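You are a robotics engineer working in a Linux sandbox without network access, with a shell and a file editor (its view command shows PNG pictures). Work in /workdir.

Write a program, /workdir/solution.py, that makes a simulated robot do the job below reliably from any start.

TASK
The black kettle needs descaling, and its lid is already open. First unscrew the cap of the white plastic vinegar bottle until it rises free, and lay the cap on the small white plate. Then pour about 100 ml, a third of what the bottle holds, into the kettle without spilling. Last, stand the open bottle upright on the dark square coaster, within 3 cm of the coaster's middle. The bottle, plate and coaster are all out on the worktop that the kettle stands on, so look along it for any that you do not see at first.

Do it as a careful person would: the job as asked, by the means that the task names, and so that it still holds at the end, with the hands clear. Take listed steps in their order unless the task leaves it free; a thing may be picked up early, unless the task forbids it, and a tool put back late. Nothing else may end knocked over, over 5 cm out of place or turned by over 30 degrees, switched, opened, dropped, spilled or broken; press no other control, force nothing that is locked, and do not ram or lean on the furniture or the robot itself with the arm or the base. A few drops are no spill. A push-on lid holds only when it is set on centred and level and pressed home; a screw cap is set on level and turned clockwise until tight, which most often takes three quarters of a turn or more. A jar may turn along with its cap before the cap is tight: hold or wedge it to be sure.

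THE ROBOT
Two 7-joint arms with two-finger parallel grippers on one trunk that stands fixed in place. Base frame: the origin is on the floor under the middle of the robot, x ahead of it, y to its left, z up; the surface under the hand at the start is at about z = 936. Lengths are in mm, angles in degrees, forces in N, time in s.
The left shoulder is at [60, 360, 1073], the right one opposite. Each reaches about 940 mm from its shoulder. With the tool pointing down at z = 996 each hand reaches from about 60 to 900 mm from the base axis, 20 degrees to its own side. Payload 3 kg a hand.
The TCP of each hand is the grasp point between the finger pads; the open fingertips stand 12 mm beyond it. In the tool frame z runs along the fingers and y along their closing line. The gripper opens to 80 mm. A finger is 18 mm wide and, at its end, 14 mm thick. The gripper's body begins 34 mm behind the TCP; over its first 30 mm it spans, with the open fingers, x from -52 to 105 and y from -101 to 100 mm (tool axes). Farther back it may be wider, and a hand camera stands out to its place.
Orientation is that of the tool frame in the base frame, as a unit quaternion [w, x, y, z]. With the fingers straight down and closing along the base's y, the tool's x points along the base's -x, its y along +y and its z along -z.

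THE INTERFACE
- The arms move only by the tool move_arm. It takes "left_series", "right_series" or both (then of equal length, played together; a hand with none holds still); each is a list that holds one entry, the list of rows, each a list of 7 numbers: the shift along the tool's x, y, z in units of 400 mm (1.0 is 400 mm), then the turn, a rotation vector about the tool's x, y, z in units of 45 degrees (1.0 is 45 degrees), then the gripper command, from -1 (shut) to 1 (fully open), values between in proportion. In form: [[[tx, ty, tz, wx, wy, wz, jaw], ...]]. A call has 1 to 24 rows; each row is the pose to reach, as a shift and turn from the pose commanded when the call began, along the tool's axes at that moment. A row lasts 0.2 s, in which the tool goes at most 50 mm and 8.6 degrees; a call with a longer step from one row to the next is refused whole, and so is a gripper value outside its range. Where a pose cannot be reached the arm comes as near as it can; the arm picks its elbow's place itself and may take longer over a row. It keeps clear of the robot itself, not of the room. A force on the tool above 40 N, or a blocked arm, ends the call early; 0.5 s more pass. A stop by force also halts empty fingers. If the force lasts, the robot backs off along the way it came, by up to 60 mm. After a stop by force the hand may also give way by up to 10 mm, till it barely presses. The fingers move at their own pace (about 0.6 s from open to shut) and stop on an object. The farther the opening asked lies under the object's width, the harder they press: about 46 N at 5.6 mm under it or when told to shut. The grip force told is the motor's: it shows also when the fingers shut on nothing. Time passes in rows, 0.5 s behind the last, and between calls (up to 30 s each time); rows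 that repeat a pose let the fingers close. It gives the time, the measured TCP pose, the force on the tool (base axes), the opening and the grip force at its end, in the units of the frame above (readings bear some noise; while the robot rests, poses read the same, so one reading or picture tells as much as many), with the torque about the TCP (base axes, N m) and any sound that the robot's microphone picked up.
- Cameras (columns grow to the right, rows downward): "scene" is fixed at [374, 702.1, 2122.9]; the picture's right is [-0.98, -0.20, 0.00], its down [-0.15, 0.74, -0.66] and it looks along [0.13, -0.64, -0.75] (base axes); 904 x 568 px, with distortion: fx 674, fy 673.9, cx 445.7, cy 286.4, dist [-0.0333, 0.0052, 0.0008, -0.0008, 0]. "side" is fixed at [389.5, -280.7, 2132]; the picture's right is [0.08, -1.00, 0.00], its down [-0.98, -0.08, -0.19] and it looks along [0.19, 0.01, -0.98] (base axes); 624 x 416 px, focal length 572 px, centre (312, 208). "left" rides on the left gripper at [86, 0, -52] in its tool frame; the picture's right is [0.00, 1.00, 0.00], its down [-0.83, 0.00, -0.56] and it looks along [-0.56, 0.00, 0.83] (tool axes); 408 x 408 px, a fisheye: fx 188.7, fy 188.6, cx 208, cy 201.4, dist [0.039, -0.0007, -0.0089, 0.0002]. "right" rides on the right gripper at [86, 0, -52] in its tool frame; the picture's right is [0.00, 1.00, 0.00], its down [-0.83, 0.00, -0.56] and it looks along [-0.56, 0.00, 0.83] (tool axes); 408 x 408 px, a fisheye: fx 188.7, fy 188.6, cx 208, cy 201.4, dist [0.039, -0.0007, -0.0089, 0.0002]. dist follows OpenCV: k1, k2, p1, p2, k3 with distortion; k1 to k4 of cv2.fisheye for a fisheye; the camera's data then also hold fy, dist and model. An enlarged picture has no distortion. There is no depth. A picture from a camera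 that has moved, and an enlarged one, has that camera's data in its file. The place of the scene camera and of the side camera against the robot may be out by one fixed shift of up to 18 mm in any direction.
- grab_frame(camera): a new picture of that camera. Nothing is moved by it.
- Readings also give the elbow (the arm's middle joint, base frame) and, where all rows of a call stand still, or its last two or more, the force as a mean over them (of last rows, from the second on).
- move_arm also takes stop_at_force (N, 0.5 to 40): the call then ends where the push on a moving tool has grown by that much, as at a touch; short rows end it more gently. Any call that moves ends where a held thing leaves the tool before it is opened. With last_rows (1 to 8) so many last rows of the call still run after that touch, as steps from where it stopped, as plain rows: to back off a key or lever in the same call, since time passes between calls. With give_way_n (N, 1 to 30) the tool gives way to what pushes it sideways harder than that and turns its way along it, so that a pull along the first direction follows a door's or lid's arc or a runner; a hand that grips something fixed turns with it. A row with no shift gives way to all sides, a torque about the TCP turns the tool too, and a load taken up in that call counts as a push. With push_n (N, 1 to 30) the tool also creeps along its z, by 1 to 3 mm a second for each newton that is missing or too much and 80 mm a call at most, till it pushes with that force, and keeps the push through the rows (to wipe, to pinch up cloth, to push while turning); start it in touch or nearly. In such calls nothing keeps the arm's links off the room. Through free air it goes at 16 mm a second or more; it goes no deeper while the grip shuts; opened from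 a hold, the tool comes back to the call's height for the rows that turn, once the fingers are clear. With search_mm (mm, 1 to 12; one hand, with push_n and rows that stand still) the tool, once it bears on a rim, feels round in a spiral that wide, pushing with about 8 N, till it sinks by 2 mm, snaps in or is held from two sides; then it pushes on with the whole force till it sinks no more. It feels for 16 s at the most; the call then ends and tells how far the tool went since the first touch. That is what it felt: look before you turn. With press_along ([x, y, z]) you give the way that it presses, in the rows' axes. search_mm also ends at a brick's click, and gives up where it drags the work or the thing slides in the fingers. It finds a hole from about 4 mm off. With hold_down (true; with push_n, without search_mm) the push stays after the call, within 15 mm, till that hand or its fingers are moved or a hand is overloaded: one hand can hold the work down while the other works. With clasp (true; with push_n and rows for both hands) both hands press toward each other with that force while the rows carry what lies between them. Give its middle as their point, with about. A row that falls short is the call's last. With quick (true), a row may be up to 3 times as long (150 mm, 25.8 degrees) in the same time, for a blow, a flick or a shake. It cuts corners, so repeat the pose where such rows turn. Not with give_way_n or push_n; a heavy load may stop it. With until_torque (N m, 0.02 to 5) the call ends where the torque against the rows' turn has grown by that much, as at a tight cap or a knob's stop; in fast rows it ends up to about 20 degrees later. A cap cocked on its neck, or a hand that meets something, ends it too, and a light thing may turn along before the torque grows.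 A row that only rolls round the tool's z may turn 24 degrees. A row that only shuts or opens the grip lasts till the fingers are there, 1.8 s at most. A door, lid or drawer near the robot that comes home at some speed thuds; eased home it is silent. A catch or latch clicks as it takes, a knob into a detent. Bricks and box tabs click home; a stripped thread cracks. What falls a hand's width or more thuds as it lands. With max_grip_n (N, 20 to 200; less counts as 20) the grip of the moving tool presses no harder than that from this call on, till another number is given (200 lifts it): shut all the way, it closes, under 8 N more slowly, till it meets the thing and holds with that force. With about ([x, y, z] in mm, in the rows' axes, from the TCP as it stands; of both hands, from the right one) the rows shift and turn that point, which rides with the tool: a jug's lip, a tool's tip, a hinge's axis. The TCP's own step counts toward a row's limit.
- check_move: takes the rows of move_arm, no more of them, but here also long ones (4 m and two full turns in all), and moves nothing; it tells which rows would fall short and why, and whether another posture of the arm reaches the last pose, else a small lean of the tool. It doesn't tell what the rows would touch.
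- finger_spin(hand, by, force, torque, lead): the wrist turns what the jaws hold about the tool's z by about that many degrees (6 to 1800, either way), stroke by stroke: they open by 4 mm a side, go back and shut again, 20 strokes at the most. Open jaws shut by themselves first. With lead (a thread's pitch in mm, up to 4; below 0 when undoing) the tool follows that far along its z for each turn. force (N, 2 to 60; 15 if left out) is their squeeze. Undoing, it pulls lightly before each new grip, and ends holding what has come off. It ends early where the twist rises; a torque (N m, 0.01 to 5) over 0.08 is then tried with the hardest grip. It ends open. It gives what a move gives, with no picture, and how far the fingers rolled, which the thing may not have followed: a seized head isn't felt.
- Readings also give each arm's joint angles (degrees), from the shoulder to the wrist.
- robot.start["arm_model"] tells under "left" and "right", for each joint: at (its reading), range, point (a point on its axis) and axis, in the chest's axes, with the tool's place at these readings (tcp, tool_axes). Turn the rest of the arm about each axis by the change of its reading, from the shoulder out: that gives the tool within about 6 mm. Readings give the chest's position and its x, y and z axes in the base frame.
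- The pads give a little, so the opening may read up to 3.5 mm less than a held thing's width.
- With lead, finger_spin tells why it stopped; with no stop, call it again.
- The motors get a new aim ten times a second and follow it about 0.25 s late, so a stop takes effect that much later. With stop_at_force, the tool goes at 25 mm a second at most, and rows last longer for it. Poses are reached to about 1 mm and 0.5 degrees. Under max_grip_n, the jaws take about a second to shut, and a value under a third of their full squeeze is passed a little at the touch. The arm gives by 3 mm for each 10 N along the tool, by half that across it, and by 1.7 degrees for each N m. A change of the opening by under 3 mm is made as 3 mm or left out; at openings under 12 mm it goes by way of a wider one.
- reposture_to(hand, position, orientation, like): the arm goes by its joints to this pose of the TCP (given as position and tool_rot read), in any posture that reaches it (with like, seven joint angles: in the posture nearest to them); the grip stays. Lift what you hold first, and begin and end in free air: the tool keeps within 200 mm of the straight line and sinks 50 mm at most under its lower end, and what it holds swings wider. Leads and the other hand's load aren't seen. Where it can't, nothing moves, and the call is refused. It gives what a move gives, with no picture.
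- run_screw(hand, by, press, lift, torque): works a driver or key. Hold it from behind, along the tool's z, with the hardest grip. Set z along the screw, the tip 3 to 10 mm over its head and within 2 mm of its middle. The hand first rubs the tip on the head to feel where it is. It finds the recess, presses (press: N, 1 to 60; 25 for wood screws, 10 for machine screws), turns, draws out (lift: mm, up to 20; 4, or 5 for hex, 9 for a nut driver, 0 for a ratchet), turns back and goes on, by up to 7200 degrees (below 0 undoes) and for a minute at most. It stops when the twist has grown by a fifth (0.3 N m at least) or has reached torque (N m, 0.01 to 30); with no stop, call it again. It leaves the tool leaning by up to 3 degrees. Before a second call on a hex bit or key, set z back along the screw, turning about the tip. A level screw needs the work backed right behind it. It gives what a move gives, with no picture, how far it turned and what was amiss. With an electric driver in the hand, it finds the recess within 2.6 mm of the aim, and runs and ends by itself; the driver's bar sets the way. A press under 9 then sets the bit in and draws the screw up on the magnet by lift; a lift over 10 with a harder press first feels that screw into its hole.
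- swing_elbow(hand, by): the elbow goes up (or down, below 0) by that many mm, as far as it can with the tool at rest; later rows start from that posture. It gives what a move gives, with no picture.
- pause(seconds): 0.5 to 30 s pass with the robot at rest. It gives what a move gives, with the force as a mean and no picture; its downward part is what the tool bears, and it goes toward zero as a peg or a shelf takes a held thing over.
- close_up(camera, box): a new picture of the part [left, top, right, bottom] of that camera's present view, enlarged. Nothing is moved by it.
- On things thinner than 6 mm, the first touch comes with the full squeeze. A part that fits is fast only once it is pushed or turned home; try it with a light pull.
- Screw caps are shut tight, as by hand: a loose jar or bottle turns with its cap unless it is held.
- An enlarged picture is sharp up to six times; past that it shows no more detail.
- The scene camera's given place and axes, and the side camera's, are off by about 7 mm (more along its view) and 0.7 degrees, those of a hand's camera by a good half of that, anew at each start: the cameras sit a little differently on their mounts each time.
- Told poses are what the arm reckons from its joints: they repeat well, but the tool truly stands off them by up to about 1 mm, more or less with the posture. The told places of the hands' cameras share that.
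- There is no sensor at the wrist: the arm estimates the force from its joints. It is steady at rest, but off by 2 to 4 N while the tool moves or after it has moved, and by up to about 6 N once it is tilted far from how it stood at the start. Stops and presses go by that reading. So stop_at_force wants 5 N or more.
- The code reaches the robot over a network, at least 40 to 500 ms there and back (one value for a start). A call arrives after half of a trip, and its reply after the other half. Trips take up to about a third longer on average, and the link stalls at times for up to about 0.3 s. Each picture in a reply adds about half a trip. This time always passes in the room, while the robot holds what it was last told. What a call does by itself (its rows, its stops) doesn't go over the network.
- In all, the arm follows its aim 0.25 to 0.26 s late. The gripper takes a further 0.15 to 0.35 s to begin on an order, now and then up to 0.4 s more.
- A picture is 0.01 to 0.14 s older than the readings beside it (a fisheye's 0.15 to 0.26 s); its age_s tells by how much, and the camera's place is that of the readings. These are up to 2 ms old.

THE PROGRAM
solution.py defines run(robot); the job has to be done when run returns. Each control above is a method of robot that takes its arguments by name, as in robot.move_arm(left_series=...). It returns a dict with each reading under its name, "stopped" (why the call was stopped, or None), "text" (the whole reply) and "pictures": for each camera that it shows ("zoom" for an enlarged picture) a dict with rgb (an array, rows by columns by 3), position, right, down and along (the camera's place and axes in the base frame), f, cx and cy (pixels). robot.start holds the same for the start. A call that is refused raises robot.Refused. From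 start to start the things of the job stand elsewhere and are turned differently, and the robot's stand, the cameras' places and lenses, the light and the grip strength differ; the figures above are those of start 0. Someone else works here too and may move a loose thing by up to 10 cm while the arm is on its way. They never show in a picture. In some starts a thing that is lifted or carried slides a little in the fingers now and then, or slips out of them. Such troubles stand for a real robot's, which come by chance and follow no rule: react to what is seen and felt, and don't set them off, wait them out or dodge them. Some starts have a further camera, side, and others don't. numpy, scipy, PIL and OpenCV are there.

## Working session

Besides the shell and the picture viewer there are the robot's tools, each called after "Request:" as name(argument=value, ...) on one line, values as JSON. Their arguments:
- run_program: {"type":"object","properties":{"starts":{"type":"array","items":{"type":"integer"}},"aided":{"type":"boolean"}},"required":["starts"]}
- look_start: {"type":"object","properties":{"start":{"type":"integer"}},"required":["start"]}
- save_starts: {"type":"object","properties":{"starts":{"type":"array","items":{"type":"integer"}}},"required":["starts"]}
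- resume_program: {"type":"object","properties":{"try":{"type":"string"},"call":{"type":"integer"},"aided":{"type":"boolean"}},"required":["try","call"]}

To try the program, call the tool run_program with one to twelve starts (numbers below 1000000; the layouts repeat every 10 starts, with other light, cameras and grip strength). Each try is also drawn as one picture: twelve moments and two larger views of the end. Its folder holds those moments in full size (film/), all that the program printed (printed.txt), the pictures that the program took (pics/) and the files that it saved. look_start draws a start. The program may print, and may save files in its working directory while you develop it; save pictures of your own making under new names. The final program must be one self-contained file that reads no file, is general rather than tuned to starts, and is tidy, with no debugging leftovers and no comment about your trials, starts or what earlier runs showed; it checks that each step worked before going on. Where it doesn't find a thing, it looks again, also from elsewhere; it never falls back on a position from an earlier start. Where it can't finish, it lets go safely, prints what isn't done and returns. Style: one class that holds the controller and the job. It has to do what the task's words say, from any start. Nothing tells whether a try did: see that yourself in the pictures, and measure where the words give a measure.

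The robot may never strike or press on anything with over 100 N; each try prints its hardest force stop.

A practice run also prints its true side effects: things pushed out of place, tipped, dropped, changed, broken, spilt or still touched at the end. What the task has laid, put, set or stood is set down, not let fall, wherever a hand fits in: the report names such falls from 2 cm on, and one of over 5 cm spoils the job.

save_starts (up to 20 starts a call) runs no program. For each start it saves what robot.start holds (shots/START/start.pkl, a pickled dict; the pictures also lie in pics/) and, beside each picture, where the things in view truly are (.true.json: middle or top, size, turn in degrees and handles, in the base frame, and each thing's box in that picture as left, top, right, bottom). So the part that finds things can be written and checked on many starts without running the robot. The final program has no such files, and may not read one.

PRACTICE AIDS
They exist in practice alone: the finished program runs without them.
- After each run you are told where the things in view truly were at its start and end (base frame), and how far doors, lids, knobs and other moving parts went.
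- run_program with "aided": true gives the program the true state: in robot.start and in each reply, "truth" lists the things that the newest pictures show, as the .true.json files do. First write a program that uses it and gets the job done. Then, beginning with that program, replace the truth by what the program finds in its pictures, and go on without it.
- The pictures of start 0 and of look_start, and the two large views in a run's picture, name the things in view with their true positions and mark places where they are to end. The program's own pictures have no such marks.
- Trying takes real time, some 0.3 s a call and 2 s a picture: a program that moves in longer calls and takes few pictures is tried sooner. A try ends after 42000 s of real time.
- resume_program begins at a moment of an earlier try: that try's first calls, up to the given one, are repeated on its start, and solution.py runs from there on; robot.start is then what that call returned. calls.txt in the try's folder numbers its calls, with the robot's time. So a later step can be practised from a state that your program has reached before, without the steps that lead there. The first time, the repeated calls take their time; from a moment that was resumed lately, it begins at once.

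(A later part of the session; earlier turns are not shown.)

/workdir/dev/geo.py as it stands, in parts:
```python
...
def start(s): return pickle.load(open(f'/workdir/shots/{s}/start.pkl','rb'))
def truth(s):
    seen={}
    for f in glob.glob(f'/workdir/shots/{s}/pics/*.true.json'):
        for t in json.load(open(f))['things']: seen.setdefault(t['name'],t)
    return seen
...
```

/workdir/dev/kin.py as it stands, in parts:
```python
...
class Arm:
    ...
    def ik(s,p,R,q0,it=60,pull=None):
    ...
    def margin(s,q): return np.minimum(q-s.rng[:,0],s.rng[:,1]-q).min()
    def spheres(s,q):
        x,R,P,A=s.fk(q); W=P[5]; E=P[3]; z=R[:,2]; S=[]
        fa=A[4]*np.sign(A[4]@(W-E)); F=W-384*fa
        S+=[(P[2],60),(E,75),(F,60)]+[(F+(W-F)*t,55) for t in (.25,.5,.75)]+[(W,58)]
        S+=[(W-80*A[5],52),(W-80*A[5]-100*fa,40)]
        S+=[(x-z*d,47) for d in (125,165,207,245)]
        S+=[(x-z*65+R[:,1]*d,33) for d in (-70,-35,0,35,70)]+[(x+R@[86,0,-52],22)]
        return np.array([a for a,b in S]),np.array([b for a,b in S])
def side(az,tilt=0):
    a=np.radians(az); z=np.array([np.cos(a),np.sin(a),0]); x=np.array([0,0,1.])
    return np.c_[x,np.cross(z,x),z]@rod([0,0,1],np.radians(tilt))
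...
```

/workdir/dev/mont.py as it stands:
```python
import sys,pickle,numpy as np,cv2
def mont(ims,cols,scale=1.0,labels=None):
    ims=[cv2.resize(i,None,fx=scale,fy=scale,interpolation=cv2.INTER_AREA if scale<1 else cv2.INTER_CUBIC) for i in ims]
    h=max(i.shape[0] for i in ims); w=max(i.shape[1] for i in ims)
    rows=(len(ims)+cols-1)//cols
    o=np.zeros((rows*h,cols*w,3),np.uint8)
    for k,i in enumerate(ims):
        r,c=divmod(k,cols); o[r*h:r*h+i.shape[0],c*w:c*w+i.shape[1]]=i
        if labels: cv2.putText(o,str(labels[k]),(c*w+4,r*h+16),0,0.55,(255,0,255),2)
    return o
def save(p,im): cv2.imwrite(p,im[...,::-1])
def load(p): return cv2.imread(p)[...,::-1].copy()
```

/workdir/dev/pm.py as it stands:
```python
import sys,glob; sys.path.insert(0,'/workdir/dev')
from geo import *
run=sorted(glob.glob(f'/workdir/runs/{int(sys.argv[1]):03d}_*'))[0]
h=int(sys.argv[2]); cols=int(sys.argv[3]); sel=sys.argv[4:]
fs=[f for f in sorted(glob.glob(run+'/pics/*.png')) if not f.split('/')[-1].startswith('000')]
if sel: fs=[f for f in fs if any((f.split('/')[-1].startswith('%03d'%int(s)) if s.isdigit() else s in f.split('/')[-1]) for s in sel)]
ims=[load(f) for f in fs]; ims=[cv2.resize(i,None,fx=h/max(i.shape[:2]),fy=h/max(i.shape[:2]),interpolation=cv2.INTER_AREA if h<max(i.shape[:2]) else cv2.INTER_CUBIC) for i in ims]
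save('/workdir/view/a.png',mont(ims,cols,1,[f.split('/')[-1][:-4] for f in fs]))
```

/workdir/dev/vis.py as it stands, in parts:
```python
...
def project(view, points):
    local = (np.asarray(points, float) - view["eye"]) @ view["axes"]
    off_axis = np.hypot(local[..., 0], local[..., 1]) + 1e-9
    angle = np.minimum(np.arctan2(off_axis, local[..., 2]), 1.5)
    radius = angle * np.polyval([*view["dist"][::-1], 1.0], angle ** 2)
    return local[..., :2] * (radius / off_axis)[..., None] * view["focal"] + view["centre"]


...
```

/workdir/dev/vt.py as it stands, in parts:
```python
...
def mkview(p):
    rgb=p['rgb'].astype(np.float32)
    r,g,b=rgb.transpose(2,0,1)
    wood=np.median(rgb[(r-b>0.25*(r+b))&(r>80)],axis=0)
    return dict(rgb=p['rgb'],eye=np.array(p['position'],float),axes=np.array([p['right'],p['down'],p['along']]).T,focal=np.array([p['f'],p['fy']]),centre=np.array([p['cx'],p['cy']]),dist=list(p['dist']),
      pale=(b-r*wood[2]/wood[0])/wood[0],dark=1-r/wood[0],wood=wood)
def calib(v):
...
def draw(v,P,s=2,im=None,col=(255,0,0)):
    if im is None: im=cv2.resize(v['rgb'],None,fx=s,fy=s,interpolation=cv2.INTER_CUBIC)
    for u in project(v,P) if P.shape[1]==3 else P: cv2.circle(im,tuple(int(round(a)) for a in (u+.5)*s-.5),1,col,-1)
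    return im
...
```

View /workdir/view/a.png

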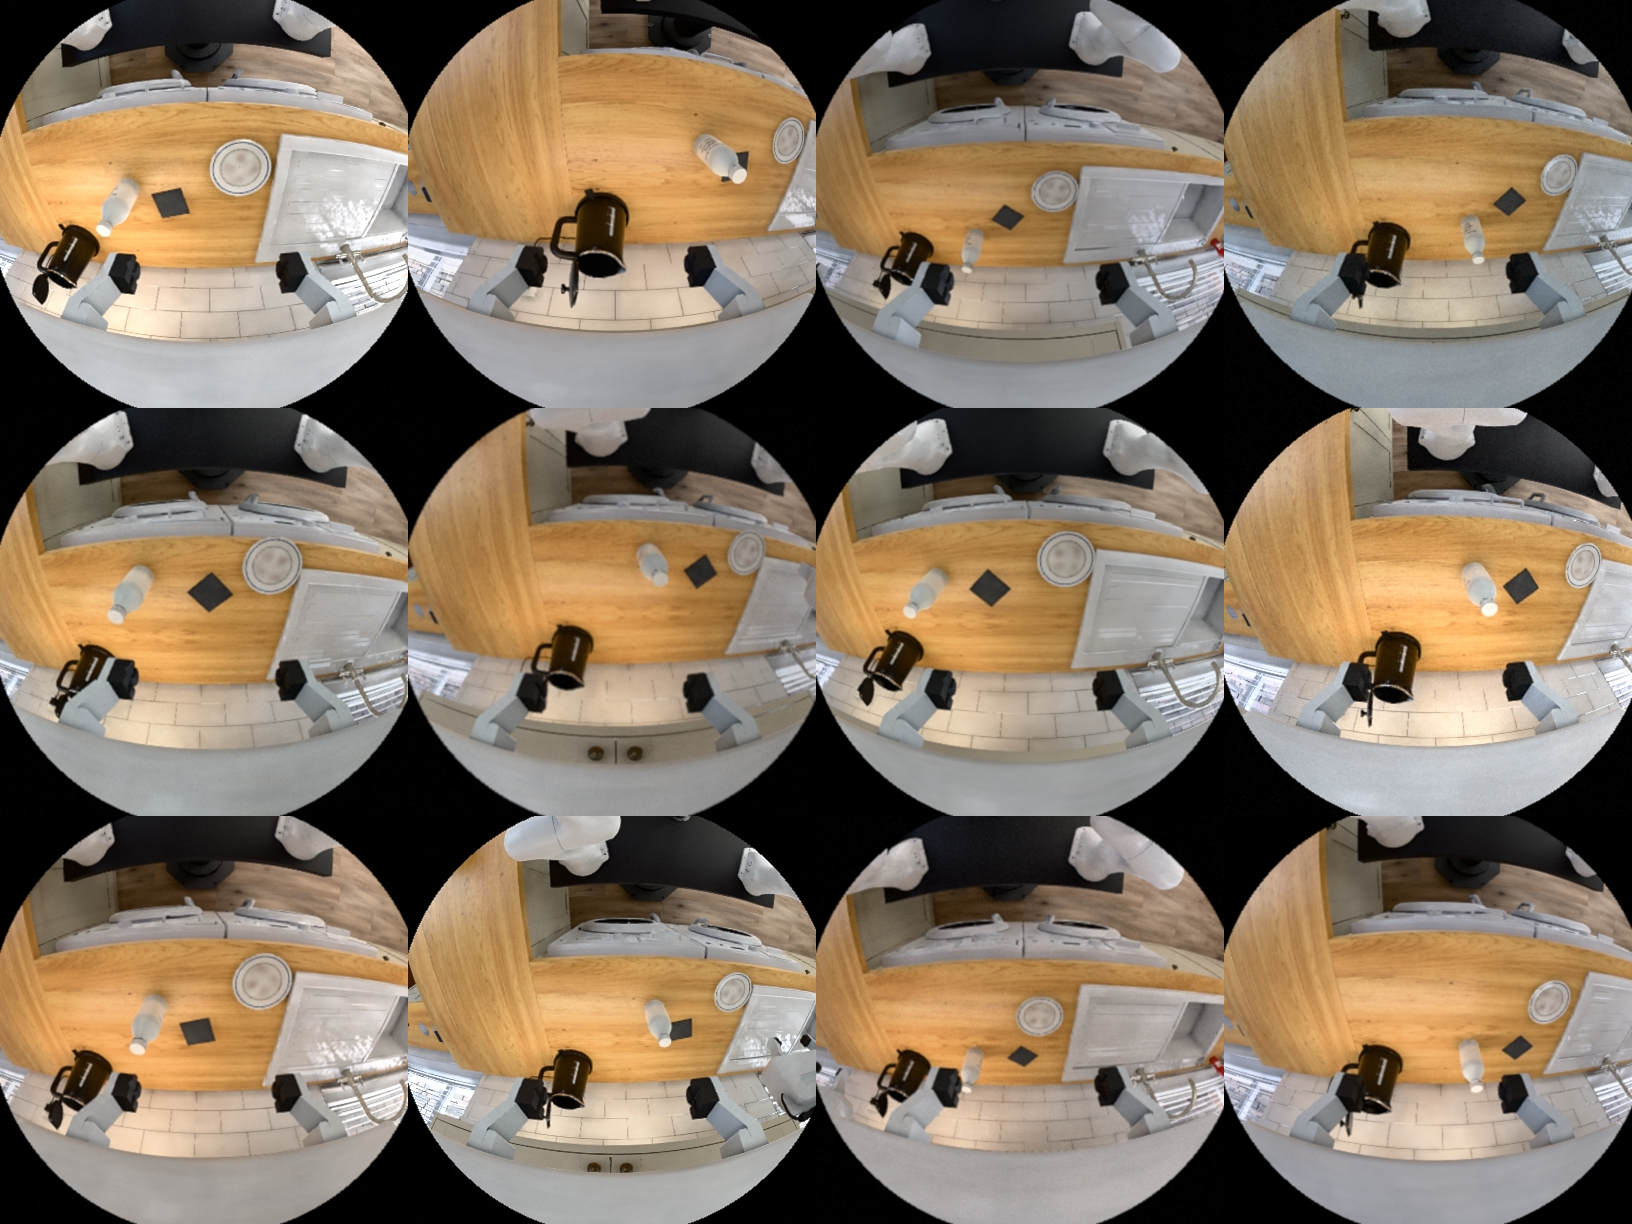

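```bash
cd /workdir; python3 -c "
import sys; sys.path.insert(0,'dev')
import geo,json
for s in range(20):
    t=geo.truth(s); d=geo.start(s)
    print(s,*[(k[:6],t[k]['centre'][:2],t[k]['yaw']) for k in ('electric kettle','white vinegar bottle','slate coaster','used plate')], d['left_position'],d['right_position'])
print(geo.start(0).keys()); print(geo.start(0)['text'])
print(geo.start(0)['arm_model'])
"; cat runs/003_start6/calls.txt; cat dev/e2.py; cat dev/fl.py
```

```text
0 ('electr', [837.0, -520.0], -105.0) ('white ', [597.0, -189.0], -43.0) ('slate ', [656.0, -63.0], -77.0) ('used p', [537.0, 141.0], -120.0) [407.3, 51.9, 1357.0] [529.4, -443.2, 1378.8]
1 ('electr', [887.0, -471.0], -105.0) ('white ', [804.0, -113.0], -36.0) ('slate ', [711.0, 32.0], -127.0) ('used p', [586.0, 207.0], 180.0) [321.4, 96.5, 1469.6] [412.9, -254.8, 1440.7]
2 ('electr', [837.0, -520.0], -105.0) ('white ', [468.0, -205.0], -3.0) ('slate ', [523.0, -11.0], -138.0) ('used p', [432.0, 157.0], -180.0) [335.4, -17.2, 1357.0] [375.0, -308.0, 1465.5]
3 ('electr', [787.0, -570.0], -105.0) ('white ', [479.0, -286.0], 24.0) ('slate ', [520.0, -119.0], 45.0) ('used p', [422.0, 109.0], -72.0) [336.1, -9.1, 1404.9] [346.5, -405.0, 1394.8]
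4 ('electr', [887.0, -470.0], -105.0) ('white ', [598.0, -104.0], 147.0) ('slate ', [702.0, 19.0], 14.0) ('used p', [522.0, 200.0], -14.0) [408.3, 46.8, 1356.2] [331.3, -242.5, 1469.6]
5 ('electr', [887.0, -470.0], -105.0) ('white ', [807.0, -103.0], 166.0) ('slate ', [826.0, 100.0], -39.0) ('used p', [613.0, 160.0], 11.0) [320.1, 101.8, 1444.6] [424.6, -234.1, 1386.6]
6 ('electr', [787.0, -571.0], -105.0) ('white ', [591.0, -279.0], -79.0) ('slate ', [540.0, -130.0], 83.0) ('used p', [489.0, 74.0], 71.0) [335.0, -25.9, 1357.1] [385.5, -409.2, 1455.6]
7 ('electr', [787.0, -470.0], -105.0) ('white ', [666.0, -124.0], -60.0) ('slate ', [615.0, 31.0], -100.0) ('used p', [426.0, 154.0], -83.0) [400.2, 90.2, 1407.9] [339.7, -230.9, 1470.5]
8 ('electr', [887.0, -470.0], -105.0) ('white ', [637.0, -186.0], -51.0) ('slate ', [648.0, -30.0], 53.0) ('used p', [494.0, 188.0], -64.0) [331.5, 52.6, 1439.9] [348.4, -337.4, 1462.7]
9 ('electr', [837.0, -470.0], -105.0) ('white ', [720.0, -210.0], -17.0) ('slate ', [735.0, 35.0], -143.0) ('used p', [534.0, 85.0], -66.0) [473.5, 105.6, 1356.9] [390.0, -288.5, 1431.7]
10 ('electr', [837.0, -520.0], -105.0) ('white ', [597.0, -189.0], -43.0) ('slate ', [656.0, -63.0], -77.0) ('used p', [537.0, 141.0], -120.0) [410.4, 3.3, 1356.7] [365.2, -318.7, 1473.8]
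11 ('electr', [887.0, -470.0], -105.0) ('white ', [804.0, -113.0], -36.0) ('slate ', [711.0, 32.0], -127.0) ('used p', [586.0, 207.0], -180.0) [407.6, 51.2, 1387.0] [418.1, -245.5, 1401.3]
12 ('electr', [837.0, -520.0], -105.0) ('white ', [468.0, -205.0], -3.0) ('slate ', [523.0, -11.0], -138.0) ('used p', [432.0, 157.0], -180.0) [410.5, -3.2, 1357.0] [345.9, -340.7, 1458.6]
13 ('electr', [787.0, -571.0], -105.0) ('white ', [479.0, -286.0], 24.0) ('slate ', [520.0, -119.0], 45.0) ('used p', [422.0, 109.0], -72.0) [334.0, -37.1, 1357.2] [318.2, -366.0, 1467.9]
14 ('electr', [887.0, -470.0], -105.0) ('white ', [598.0, -104.0], 147.0) ('slate ', [702.0, 19.0], 14.0) ('used p', [522.0, 200.0], -14.0) [330.5, 60.9, 1453.3] [395.0, -281.1, 1379.4]
15 ('electr', [887.0, -470.0], -105.0) ('white ', [807.0, -103.0], 166.0) ('slate ', [826.0, 100.0], -39.0) ('used p', [613.0, 160.0], 11.0) [327.3, 74.9, 1442.5] [396.2, -280.6, 1449.2]
16 ('electr', [787.0, -570.0], -105.0) ('white ', [591.0, -279.0], -79.0) ('slate ', [540.0, -130.0], 83.0) ('used p', [489.0, 74.0], 71.0) [333.9, -38.7, 1356.7] [369.4, -391.4, 1450.7]
17 ('electr', [787.0, -470.0], -105.0) ('white ', [666.0, -124.0], -60.0) ('slate ', [615.0, 31.0], -100.0) ('used p', [426.0, 154.0], -83.0) [396.7, 106.0, 1414.6] [502.4, -439.4, 1382.9]
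18 ('electr', [887.0, -470.0], -105.0) ('white ', [637.0, -186.0], -51.0) ('slate ', [648.0, -30.0], 53.0) ('used p', [494.0, 188.0], -64.0) [410.0, 21.4, 1356.8] [397.2, -278.7, 1420.6]
19 ('electr', [837.0, -471.0], -105.0) ('white ', [720.0, -210.0], -18.0) ('slate ', [735.0, 35.0], -143.0) ('used p', [534.0, 85.0], -66.0) [409.8, 30.1, 1356.4] [512.2, -472.1, 1386.9]
dict_keys(['stopped', 'text', 'clock', 'left_position', 'left_tool_rot', 'left_ft_force', 'left_wrist_torque', 'left_gripper_width', 'left_gripper_force', 'left_joint angles', 'left_elbow', 'right_position', 'right_tool_rot', 'right_ft_force', 'right_wrist_torque', 'right_gripper_width', 'right_gripper_force', 'right_joint angles', 'right_elbow', 'chest position', 'chest axes', 'pictures', 'arm_model'])
clock: 0.0
left_position: [407.3, 51.9, 1357.0]
left_tool_rot: [0.0, 0.0, 1.0, 0.0]
left_ft_force: [0.0, 0.0, 0.0]
left_wrist_torque: [0.0, 0.0, 0.0]
left_gripper_width: 80.0
left_gripper_force: 0.1
left_joint angles: [31.9, -11.3, 8.1, 88.4, 1.6, 102.7, 40.2]
left_elbow: [69.0, 340.0, 1399.0]
right_position: [529.4, -443.2, 1378.8]
right_tool_rot: [0.001, 0.0, 1.0, 0.0]
right_ft_force: [0.0, 0.0, 0.0]
right_wrist_torque: [0.0, 0.0, 0.0]
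right_gripper_width: 80.0
right_gripper_force: 0.1
right_joint angles: [-8.4, -6.9, -1.5, 80.2, -0.2, 106.6, -9.9]
right_elbow: [103.0, -368.9, 1396.9]
chest position: [0.1, 0.0, 1073.1]
chest axes: [[1.0, 0.0, 0.0], [0.0, 1.0, 0.0], [0.0, 0.0, 1.0]]
{'left': {'at': [31.9, -11.27, 8.07, 88.41, 1.63, 102.74, 40.23], 'range': [[-164.0, 164.0], [-99.0, 99.0], [-164.0, 164.0], [6.0, 174.0], [-164.0, 164.0], [-33.0, 179.0], [-209.0, 119.0]], 'point': [[60.0, 360.0, 0.0], [60.0, 360.0, 0.0], [7.6, 392.6, 309.9], [69.5, 340.5, 325.9], [340.2, 108.8, 491.0], [340.2, 108.8, 491.0], [407.4, 52.0, 384.0]], 'axis': [[0.0, 0.0, -1.0], [0.5285, 0.8489, 0.0], [0.1659, -0.1033, -0.9807], [0.6402, 0.7677, 0.0274], [-0.7452, 0.6293, -0.2206], [0.6453, 0.764, -0.0003], [0.0001, 0.0003, 1.0]], 'slides': [False, False, False, False, False, False, False], 'tcp': [407.4, 51.9, 284.0], 'tool_axes': [[-1.0, -0.0008, 0.0001], [-0.0008, 1.0, -0.0003], [-0.0001, -0.0003, -1.0]]}, 'right': {'at': [-8.41, -6.86, -1.45, 80.2, -0.21, 106.6, -9.91], 'range': [[-164.0, 164.0], [-99.0, 99.0], [-164.0, 164.0], [6.0, 174.0], [-164.0, 164.0], [-33.0, 179.0], [-209.0, 119.0]], 'point': [[60.0, -360.0, 0.0], [60.0, -360.0, 0.0], [22.7, -354.5, 313.7], [103.4, -368.5, 323.6], [442.4, -428.0, 512.7], [442.4, -428.0, 512.7], [529.2, -443.2, 405.8]], 'axis': [[0.0, 0.0, 1.0], [0.1462, 0.9893, 0.0], [-0.1181, 0.0175, 0.9929], [0.1711, 0.9852, 0.003], [0.9438, -0.1648, 0.2866], [0.1722, 0.9851, -0.0005], [0.0009, -0.0007, -1.0]], 'slides': [False, False, False, False, False, False, False], 'tcp': [529.3, -443.3, 305.8], 'tool_axes': [[-1.0, 0.0, -0.0009], [0.0, 1.0, -0.0007], [0.0009, -0.0007, -1.0]]}}
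1 2.8 s move_arm
2 5.5 s reposture_to
3 5.7 s grab_frame
4 7.5 s move_arm
5 9.4 s move_arm
6 9.5 s grab_frame
7 9.8 s grab_frame
8 11.7 s move_arm
9 11.8 s grab_frame
10 13.7 s move_arm
11 15.9 s pause
12 17.8 s move_arm
13 18.0 s grab_frame
14 18.2 s close_up
15 19.7 s move_arm
16 21.8 s pause
17 23.9 s move_arm
18 26.0 s pause
19 28.1 s move_arm
20 30.2 s pause
21 30.3 s grab_frame
22 34.4 s move_arm
23 34.5 s grab_frame
24 36.8 s move_arm
25 37.0 s grab_frame
26 37.2 s close_up
27 61.0 s finger_spin
28 61.1 s close_up
def run(robot):
    j=Job(robot); T=j.T; j.jaw={'left':-1,'right':-1}
    robot.start['pictures']['scene']=j.call('grab_frame',camera='scene')['pictures']['scene']
    p,RL=j.pose('left')
    j.move('left',p+UP*50,step=15); j.show('up','left')
    j.call('grab_frame',camera='left')
    P=np.array([489,74,936.])
    j.move('left',P+UP*250,downward(0)); 
    j.move('left',P+UP*45,downward(0)); j.show('over plate','left')
    j.call('grab_frame',camera='left')
    j.move('left',P+UP*10,step=4,stop_at_force=5); j.show('touch','left')
    j.grip('left',0.4); j.move('left',P+UP*100); j.call('grab_frame',camera='left'); print(j.T['lid'])
    j.move('left',[380,250,1330],downward(0))
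    K=np.array([795,-540.6,1148]); az=-100
    n=level(az,90)[:,0]; d=level(az)[:,2]
    def at(t,back,hi):
        R=level(az,t); lip=K-n*back-d*10+UP*hi
        return lip-R[:,0]*118-d*4,R
    p,R=j.pose('right')
    j.move('right',p+UP*30,step=10); j.weigh('lifted')
    j.move('right',*at(0,190,140),step=25,dstep=5); j.weigh('t0')
    j.call('grab_frame',camera='right'); j.call('grab_frame',camera='scene')
    def step(t,back,hi,reps=1,pic=False):
        j.move('right',*at(t,back,hi),step=12,dstep=3)
        for i in range(reps):
            j.call('pause',seconds=1); n_=j.now
            print('tilt',t,n_['clock'],n_['right_mean force'],n_['right_wrist_torque'],n_['right_gripper_width'],n_['right_joint angles'] if i==0 else '')
            if pic and i==0: j.zoom('scene',K+UP*30,110)
    step(30,125,125); step(60,55,75); step(66,25,58); step(70,12,52,3,True)
    j.call('grab_frame',camera='right'); j.call('grab_frame',camera='scene')
    for t in (72,74,76): step(t,12,52,2)
    for t in (78,80,82,84,86): step(t,12,52,5,True)
    step(70,12,52,3,True); step(66,25,58); step(70,12,52,3); step(60,55,75); step(30,125,125); step(0,190,140)
    print(j.T['white vinegar bottle'])
import json,glob,sys,numpy as np
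np.set_printoptions(precision=3,suppress=True,linewidth=200)
L=json.load(open(glob.glob(f'/workdir/runs/{int(sys.argv[1]):03d}*/log.json')[0]))
for tag in ('before','after'):
    X=np.array([l[3]+l[5] for l in L if l[0]==tag])
    if len(X): print(tag,X.mean(0),X.std(0),'ac',np.corrcoef(X[1:,2],X[:-1,2])[0,1]); print(np.corrcoef(X.T)[2])
s=''
for l in L:
    if l[0] in('go','step','back'): s+='\n%s t=%.1f tilt %.2f:'%(l[0],l[1],l[2])
    if l[0] not in('before','after') and l[4]: s+=' %.2f'%l[4][2]
print(s)
```

```bash
cd /workdir; ls runs/003_start6 runs/003_start6/pics runs/006_start6 | head -120; cat runs/003_start6/printed.txt | cut -c1-260; cat dev/e1.py dev/e3.py dev/e4.py
```

```text
runs/003_start6:
calls.txt
film
film.png
pics
printed.txt
solution.py

runs/003_start6/pics:
000_left.json
000_left.png
000_right.json
000_right.png
000_scene.json
000_scene.png
000_side.json
000_side.png
004_right.json
004_right.png
007_right.json
007_right.png
008_scene.json
008_scene.png
010_right.json
010_right.png
015_right.json
015_right.png
016_zoom.json
016_zoom.png
025_scene.json
025_scene.png
027_left.json
027_left.png
030_left.json
030_left.png
031_zoom.json
031_zoom.png
034_zoom.json
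034_zoom.png

runs/006_start6:
calls.txt
film
film.png
printed.txt
solution.py
left park t 2.8 [379.9, 250.4, 1329.5] F [0.6, 0.2, 1.4] None T [0.13, 0.05, 0.05] w 80.0 0.0 q [37.2, -35.4, -11.1, 113.0, -6.5, 101.8, 26.8]
ready t 5.5 [480.1, -219.8, 1199.2] F [0.9, 0.0, 0.6] None T [-0.12, -0.08, 0.13] w 80.0 0.0 q [25.9, -19.7, 19.3, 143.1, -82.6, 89.6, -56.0]
above t 7.5 [523.5, -229.9, 1136.3] F [0.1, -0.7, 1.5] None T [0.02, 0.06, 0.05] w 80.0 0.0 q [22.6, -16.4, 14.5, 148.8, -98.8, 75.0, -45.2]
pre t 9.4 [524.3, -228.1, 1006.6] F [0.2, -0.6, 1.6] None T [0.02, -0.07, 0.02] w 80.0 0.1 q [22.4, 3.0, 16.7, 149.1, -103.5, 83.9, -27.1]
at t 13.7 [588.0, -276.5, 1006.1] F [0.5, -0.9, 1.2] None T [0.09, -0.03, 0.16] w 80.0 0.1 q [16.5, 6.6, 10.8, 143.9, -114.0, 78.3, -27.5]
empty t 15.9 [587.9, -276.5, 1006.2] F [0.5, -0.9, 1.2] [0.5, -0.89, 1.15] T [0.1, -0.04, 0.18] w 80.0 0.0 q [16.5, 6.6, 10.8, 144.0, -114.0, 78.2, -27.5]
grip t 17.8 [588.2, -277.0, 1006.2] F [0.7, -1.2, 1.4] [0.66, -0.62, 1.27] T [-0.01, -0.06, 0.07] w 67.3 50.4 q [16.5, 6.6, 10.7, 143.9, -114.0, 78.3, -27.5]
{'name': 'white vinegar bottle', 'centre': [591.0, -278.0, 1030.0], 'size': [72.0, 72.0, 188.0], 'yaw': -79.0, 'tilt': 0, 'foot_top_z': [936.0, 1124.0]}
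lifted t 21.8 [588.0, -276.5, 1025.9] F [1.1, -0.7, -3.0] [1.06, -0.69, -3.07] T [-0.07, 0.02, 0.04] w 67.3 50.7 q [16.4, 3.6, 10.7, 144.3, -113.3, 76.7, -29.8]
moved t 26.0 [536.4, -168.0, 1026.4] F [0.7, -1.3, -2.0] [0.71, -1.38, -1.94] T [-0.01, -0.04, 0.17] w 67.3 50.5 q [23.6, 1.5, 18.0, 146.8, -110.0, 78.3, -29.8]
down t 30.2 [537.2, -167.8, 1012.0] F [-3.3, -4.2, 15.7] [-3.94, -4.43, 15.93] T [-0.24, 0.26, 0.47] w 67.3 50.3 q [23.8, 4.2, 18.1, 146.7, -111.6, 80.4, -27.7]
{'name': 'white vinegar bottle', 'centre': [540.0, -169.0, 1036.0], 'size': [72.0, 72.0, 188.0], 'yaw': -68.0, 'tilt': 0, 'foot_top_z': [942.0, 1130.0]} {'name': 'lid', 'centre': [540.0, -169.0, 1125.0], 'size': [36.0, 36.0, 16.0], 'yaw': -68.0, 'tilt': 0, 'fo
over t 34.4 [540.1, -168.9, 1205.9] F [-0.5, 0.9, 1.9] None T [-0.16, -0.04, -0.06] w 80.0 0.1 q [48.5, 38.3, -1.4, 42.5, 0.7, 99.3, -12.3]
at cap t 36.8 [540.0, -169.1, 1129.8] F [3.6, -1.8, 1.7] None T [0.19, 0.21, -0.05] w 80.0 0.0 q [50.3, 31.6, -3.9, 65.0, 2.4, 83.5, -13.6]
  STOP finger_spin it has come off its thread and is still held
{'stopped': 'it has come off its thread and is still held', 'clock': 61.0, 'left_position': [540.1, -168.9, 1137.6], 'left_tool_rot': [0.003, -0.498, 0.867, -0.007], 'left_ft_force': [-0.3, 2.0, 2.7], 'left_wrist_torque': [-0.07, -0.02, -0.06], 'left_gripper_w
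hold t 61.0 [537.5, -167.5, 1011.8] F [0.4, -1.4, 1.8] None T [0.06, 0.06, 0.03] w 67.1 49.2 q [23.8, 4.3, 18.1, 146.7, -111.7, 80.4, -27.6]
{'name': 'white vinegar bottle', 'centre': [541.0, -168.0, 1036.0], 'size': [72.0, 72.0, 188.0], 'yaw': -69.0, 'tilt': 0, 'foot_top_z': [942.0, 1130.0]} {'name': 'lid', 'centre': [540.0, -169.0, 1133.0], 'size': [36.0, 36.0, 16.0], 'yaw': -128.0, 'tilt': 0, 'f
def run(robot):
    j=Job(robot); T=j.T
    B=np.array(T['white vinegar bottle']['centre']); B[2]=936
    j.move('left',[380,250,1330],downward(0)); j.show('left park','left')
    r=j.repost('right',[480,-220,1200],level(-50),[27,-20,19,143,-83,90,-56]); j.show('ready')
    j.call('grab_frame',camera='right')
    az=np.degrees(np.arctan2(B[1]+360,B[0]-60))-45
    R=level(az); d=R[:,2]; H=70
    G=B+UP*H-d*4
    j.move('right',G-d*80+UP*130,R); j.show('above')
    j.move('right',G-d*80,R); j.show('pre')
    j.call('grab_frame',camera='right'); j.call('grab_frame',camera='scene')
    j.move('right',G-d*30,R,step=15)
    j.call('grab_frame',camera='right')
    j.move('right',G,R,step=10); j.show('at')
    j.weigh('empty')
    j.grip('right',-1); j.show('grip')
    j.call('grab_frame',camera='right'); j.zoom('scene',B+UP*100,160); print(j.T['white vinegar bottle'])
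    j.move('right',G+UP*20,R,step=10); j.weigh('lifted')
    S=np.array([540,-170,936.]); R=level(-25); d=R[:,2]; G=S+UP*H-d*4
    j.move('right',G+UP*20,R,step=25); j.weigh('moved')
    j.move('right',G,R,step=5); j.weigh('down')
    j.call('grab_frame',camera='scene'); print(j.T['white vinegar bottle'],j.T['lid'])
    C=np.array(j.T['lid']['centre'])
    RL=downward(-60)
    j.move('left',C+UP*80,RL); j.show('over','left')
    j.call('grab_frame',camera='left')
    j.move('left',C+UP*5,RL,step=15); j.show('at cap','left')
    j.call('grab_frame',camera='left'); j.zoom('scene',C,120)
    for i in range(3):
        r=j.call('finger_spin',hand='left',by=-720,force=40,torque=2.0,lead=-3)
        print({k:v for k,v in r.items() if not k.startswith(('right_','truth','pictures','chest','text'))}); j.show('hold')
        j.zoom('scene',C,120); print(j.T['white vinegar bottle'],j.T['lid'])
        if r['left_gripper_force']>3: break
import json
def run(robot):
    j=Job(robot); j.jaw={'left':1,'right':-1}; L=[]
    def rec(tag):
        n=j.now; p,R=j.pose('right'); t=np.degrees(np.arctan2(np.hypot(*R[:2,0]),R[2,0]))
        L.append([tag,n['clock'],t,n['right_ft_force'],n.get('right_mean force'),n['right_wrist_torque'],n['right_joint angles'],n['right_position']])
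    def roll(d,still=0):
        j.call('move_arm',right_series=[[[0,0,0,0,0,-d/45,-1]]*(1+still)]); rec('roll%g'%d)
    def wait(n,sec=0.5):
        for i in range(n): j.call('pause',seconds=sec); rec('p')
    j.move('right',j.pose('right')[0]+UP*22+[-5,0,0],step=10); wait(2)
    for d in (1,1,-1,-1,2,-2,0.3,0.3,-0.3,-0.3,0,0,4,-4): roll(d); wait(2)
    for d in (1,-1,1,-1): roll(d,3); wait(2)
    roll(7); wait(3); roll(8); wait(40)
    roll(-8); wait(3)
    json.dump(L,open('log.json','w'))
import json
def run(robot):
    j=Job(robot); j.jaw={'left':1,'right':-1}; L=[]
    K=np.array([795,-540.6,1148]); az=-100
    n=level(az,90)[:,0]; d=level(az)[:,2]
    def at(t,back=12,hi=54):
        R=level(az,t); lip=K-n*back-d*10+UP*hi
        return lip-R[:,0]*118-d*4,R
    def rec(tag):
        n=j.now; p,R=j.pose('right'); t=np.degrees(np.arctan2(np.hypot(*R[:2,0]),R[2,0]))
        if R[2,0]<0: t=np.degrees(np.arccos(R[2,0]))
        L.append([tag,n['clock'],t,n['right_ft_force'],n.get('right_mean force'),n['right_wrist_torque'],n['right_joint angles'],n['right_position']])
    def wait(n):
        for i in range(n): j.call('move_arm',right_series=[[[0,0,0,0,0,0,-1]]]); rec('p')
    def draws(tag,N):
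        j.move('right',*at(70),step=10,dstep=3)
        for i in range(N):
            s=2/45*(1 if i%2==0 else -1)
            j.call('move_arm',right_series=[[[0,0,0,0,0,s*2,-1],[0,0,0,0,0,-s,-1],[0,0,0,0,0,s,-1]]]); rec(tag)
    if PRE: draws('before',PRE)
    j.move('right',*at(77),step=10,dstep=3); rec('go'); wait(3)
    for t,w in STEPS:
        j.follow('right',[at(t)]*4); rec('step'); wait(w)
    j.follow('right',[at(t-5)]*4); rec('back'); wait(3)
    draws('after',200)
    json.dump(L,open('log.json','w'))
```

```bash
cd /workdir; python3 dev/pm.py 3 540 3 right left
```

```text
(no output)
```

View /workdir/view/a.png

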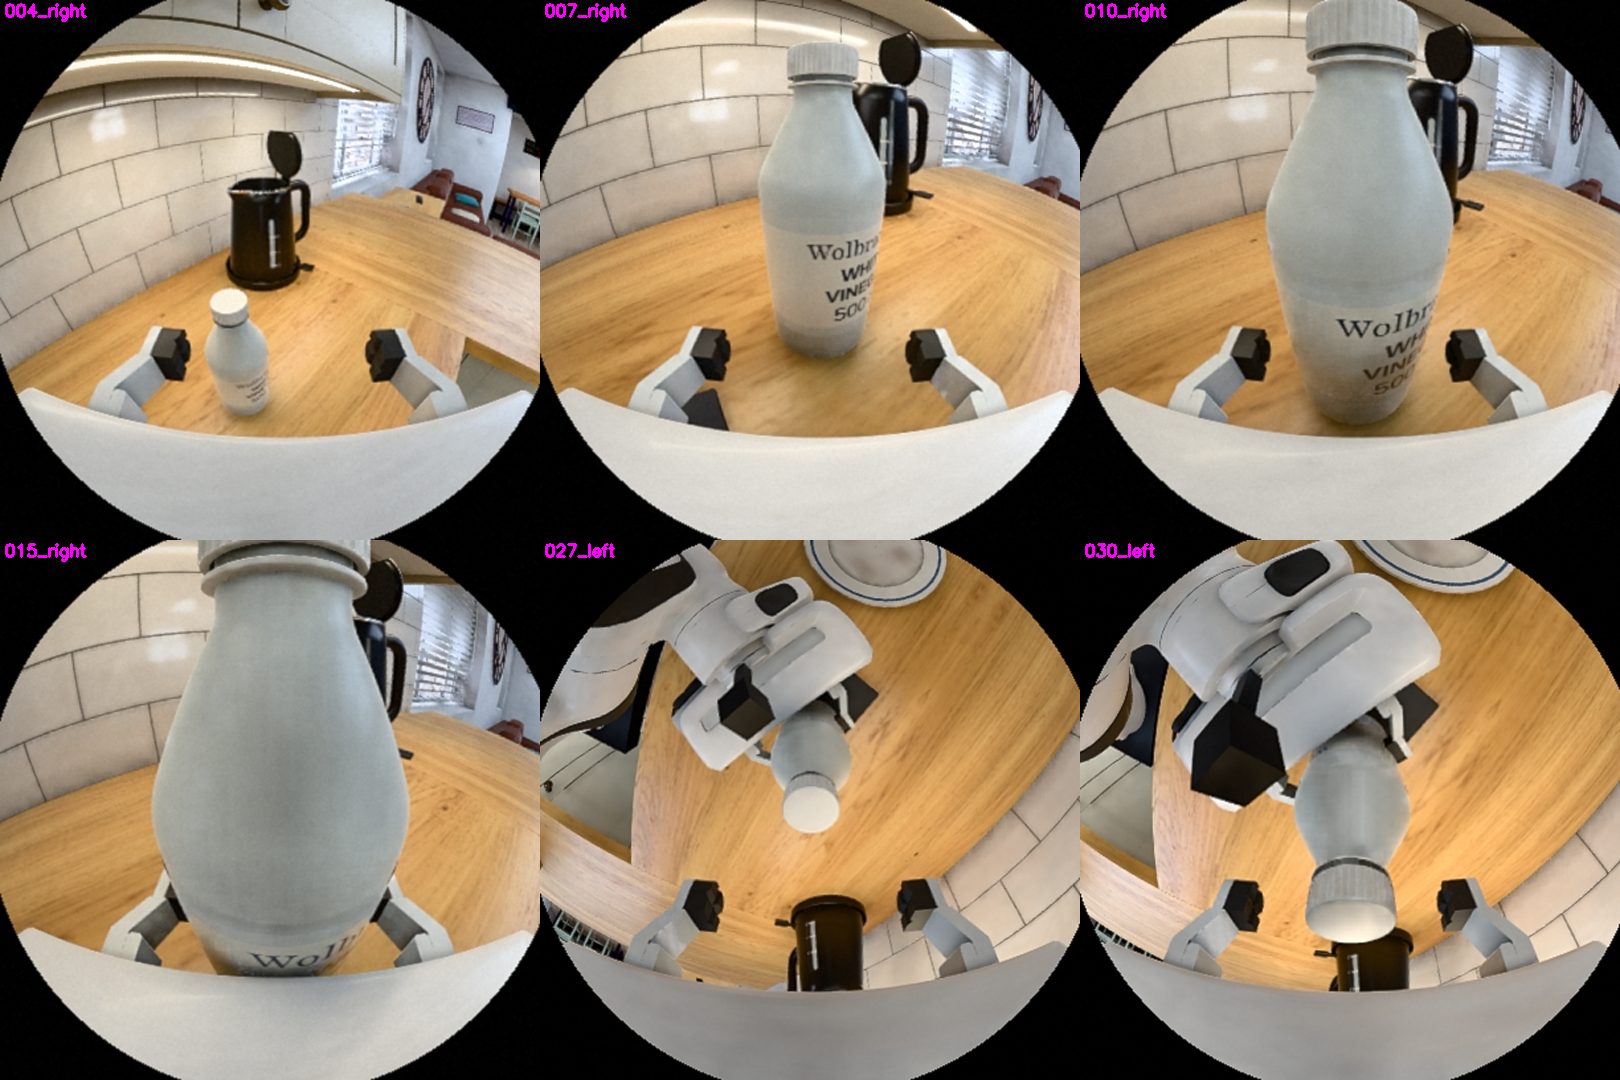

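```bash
cd /workdir; cat > dev/reach.py <<'E'
import sys; sys.path.insert(0,'/workdir/dev')
from kin import *
np.set_printoptions(precision=0,suppress=True,linewidth=200)
A=Arm('right'); q0=np.array([27,-20,19,143,-83,90,-56.])
for dist in (350,400,450,500,600,700,800,850,900,950,980):
    s=''
    for off in range(10,91,10):
        b=20; p=np.array([60+dist*np.cos(np.radians(b)),-360+dist*np.sin(np.radians(b)),1008]); az=b-off
        q=q0.copy()
        for t in np.linspace(0,1,12)[1:]:
            q,e=A.ik(np.array([480,-220,1200])*(1-t)+p*t,side(-50*(1-t)+az*t),q,it=15)
        C,r=A.spheres(q); low=(C[2:9,2]-r[2:9]).min()-936
        s+='  %3d/%3d'%(A.margin(q),low) if e<1e-3 else '     -   '
    print(dist,s)
E
python3 dev/reach.py
python3 - <<'E'
import sys; sys.path.insert(0,'/workdir/dev')
from vt import *
d=geo.start(0); v=mkview(d['pictures']['left']); x,_,v=calib(v)
p=np.array(d['left_position']); R=np.diag([-1.,1,-1])
im=cv2.resize(v['rgb'],None,fx=3,fy=3,interpolation=cv2.INTER_CUBIC)
for sg in (1,-1):
    F=np.array([[x,sg*(40+y),z] for x in(-12,12) for y,z in ((-3,14),(16,14),(-3,-8),(20,-34),(42,-20),(42,-34))])
    h=cv2.convexHull(((project(v,F@R.T+p)+.5)*3).astype(np.int32)); cv2.polylines(im,[h],True,(255,0,0))
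for xx in (20,26,32): draw(v,np.array([[xx,y,-34] for y in range(-150,151,4)])@R.T+p,3,im,(0,255,0))
cv2.circle(im,tuple(int(a) for a in v['centre']*3),200*3,(0,0,255))
save('/workdir/view/a.png',im)
for s in range(0,20,3):
  for h in('left','right'):
    c=geo.start(s)['pictures'][h]; g=c['rgb'].max(2)>40; yy,xx=np.nonzero(g); print(s,h,c['f'],c['cx'],c['cy'],np.percentile(np.hypot(xx-c['cx'],yy-c['cy']),99.95),np.percentile(np.hypot(xx-203.5,yy-203.5),99.95),mkview(c)['wood'])
E
```

```text
350      -        -        -        -       3/ 93    9/ 93   16/ 93   22/ 93   29/ 94
400      -        -       1/ 97    5/ 95   10/ 93   16/ 92   23/ 92   30/ 92   37/ 92
450     1/101    7/ 99   10/ 97   13/ 95   18/ 93   24/ 91   30/ 90   37/ 90   45/ 90
500     0/101   16/ 99   18/ 96   21/ 94   26/ 91   32/ 89   38/ 88   46/ 87   54/ 87
600      -      14/ 98   28/ 94   39/ 91   43/ 87   49/ 85   56/ 82   64/ 81   62/ 79
700      -      14/ 96   27/ 91   39/ 86   49/ 81   57/ 77   60/ 73   54/ 70   46/ 65
800     0/ 98   15/ 91   28/ 84   39/ 78   48/ 71   49/ 65   42/ 58   30/ 47     -   
850     1/ 96   17/ 88   29/ 79   40/ 71   44/ 63   37/ 55     -        -        -   
900     4/ 92   20/ 81   32/ 70   36/ 60   28/ 48     -        -        -        -   
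950      -        -        -        -        -        -        -        -        -   
980      -        -        -        -        -        -        -        -        -   
0 left 188.7 208.0 201.4 218.5322859442055 222.78349355338244 [218. 164.  98.]
0 right 188.7 208.0 201.4 218.5267946957535 222.62748700713254 [188. 140.  84.]
3 left 188.7 208.0 201.4 218.643911417629 222.90020188416162 [182. 137.  79.]
3 right 188.7 208.0 201.4 218.5322859442055 222.49157287412032 [204. 154.  93.]
6 left 188.7 208.0 201.4 218.5107777662237 222.77903851125672 [202. 154.  91.]
6 right 188.7 208.0 201.4 218.51215069190087 222.56670892304194 [187. 143.  87.]
9 left 188.7 208.0 201.4 218.52805768289753 222.78352721868822 [171. 123.  67.]
9 right 188.7 208.0 201.4 218.52386249958397 222.75501112475848 [179. 140.  85.]
12 left 188.7 208.0 201.4 219.0738688205419 223.40728276894387 [198. 154.  90.]
12 right 188.7 208.0 201.4 218.53705612169531 222.74586633784995 [175. 134.  81.]
15 left 188.7 208.0 201.4 218.50116704493823 222.73414646165057 [171. 122.  69.]
15 right 188.7 208.0 201.4 218.33783272599962 222.378591345109 [157. 122.  73.]
18 left 188.7 208.0 201.4 218.60559461232737 222.84463174861082 [178. 134.  78.]
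18 right 188.7 208.0 201.4 219.05332684074898 223.2812128236498 [186. 133.  77.]
```

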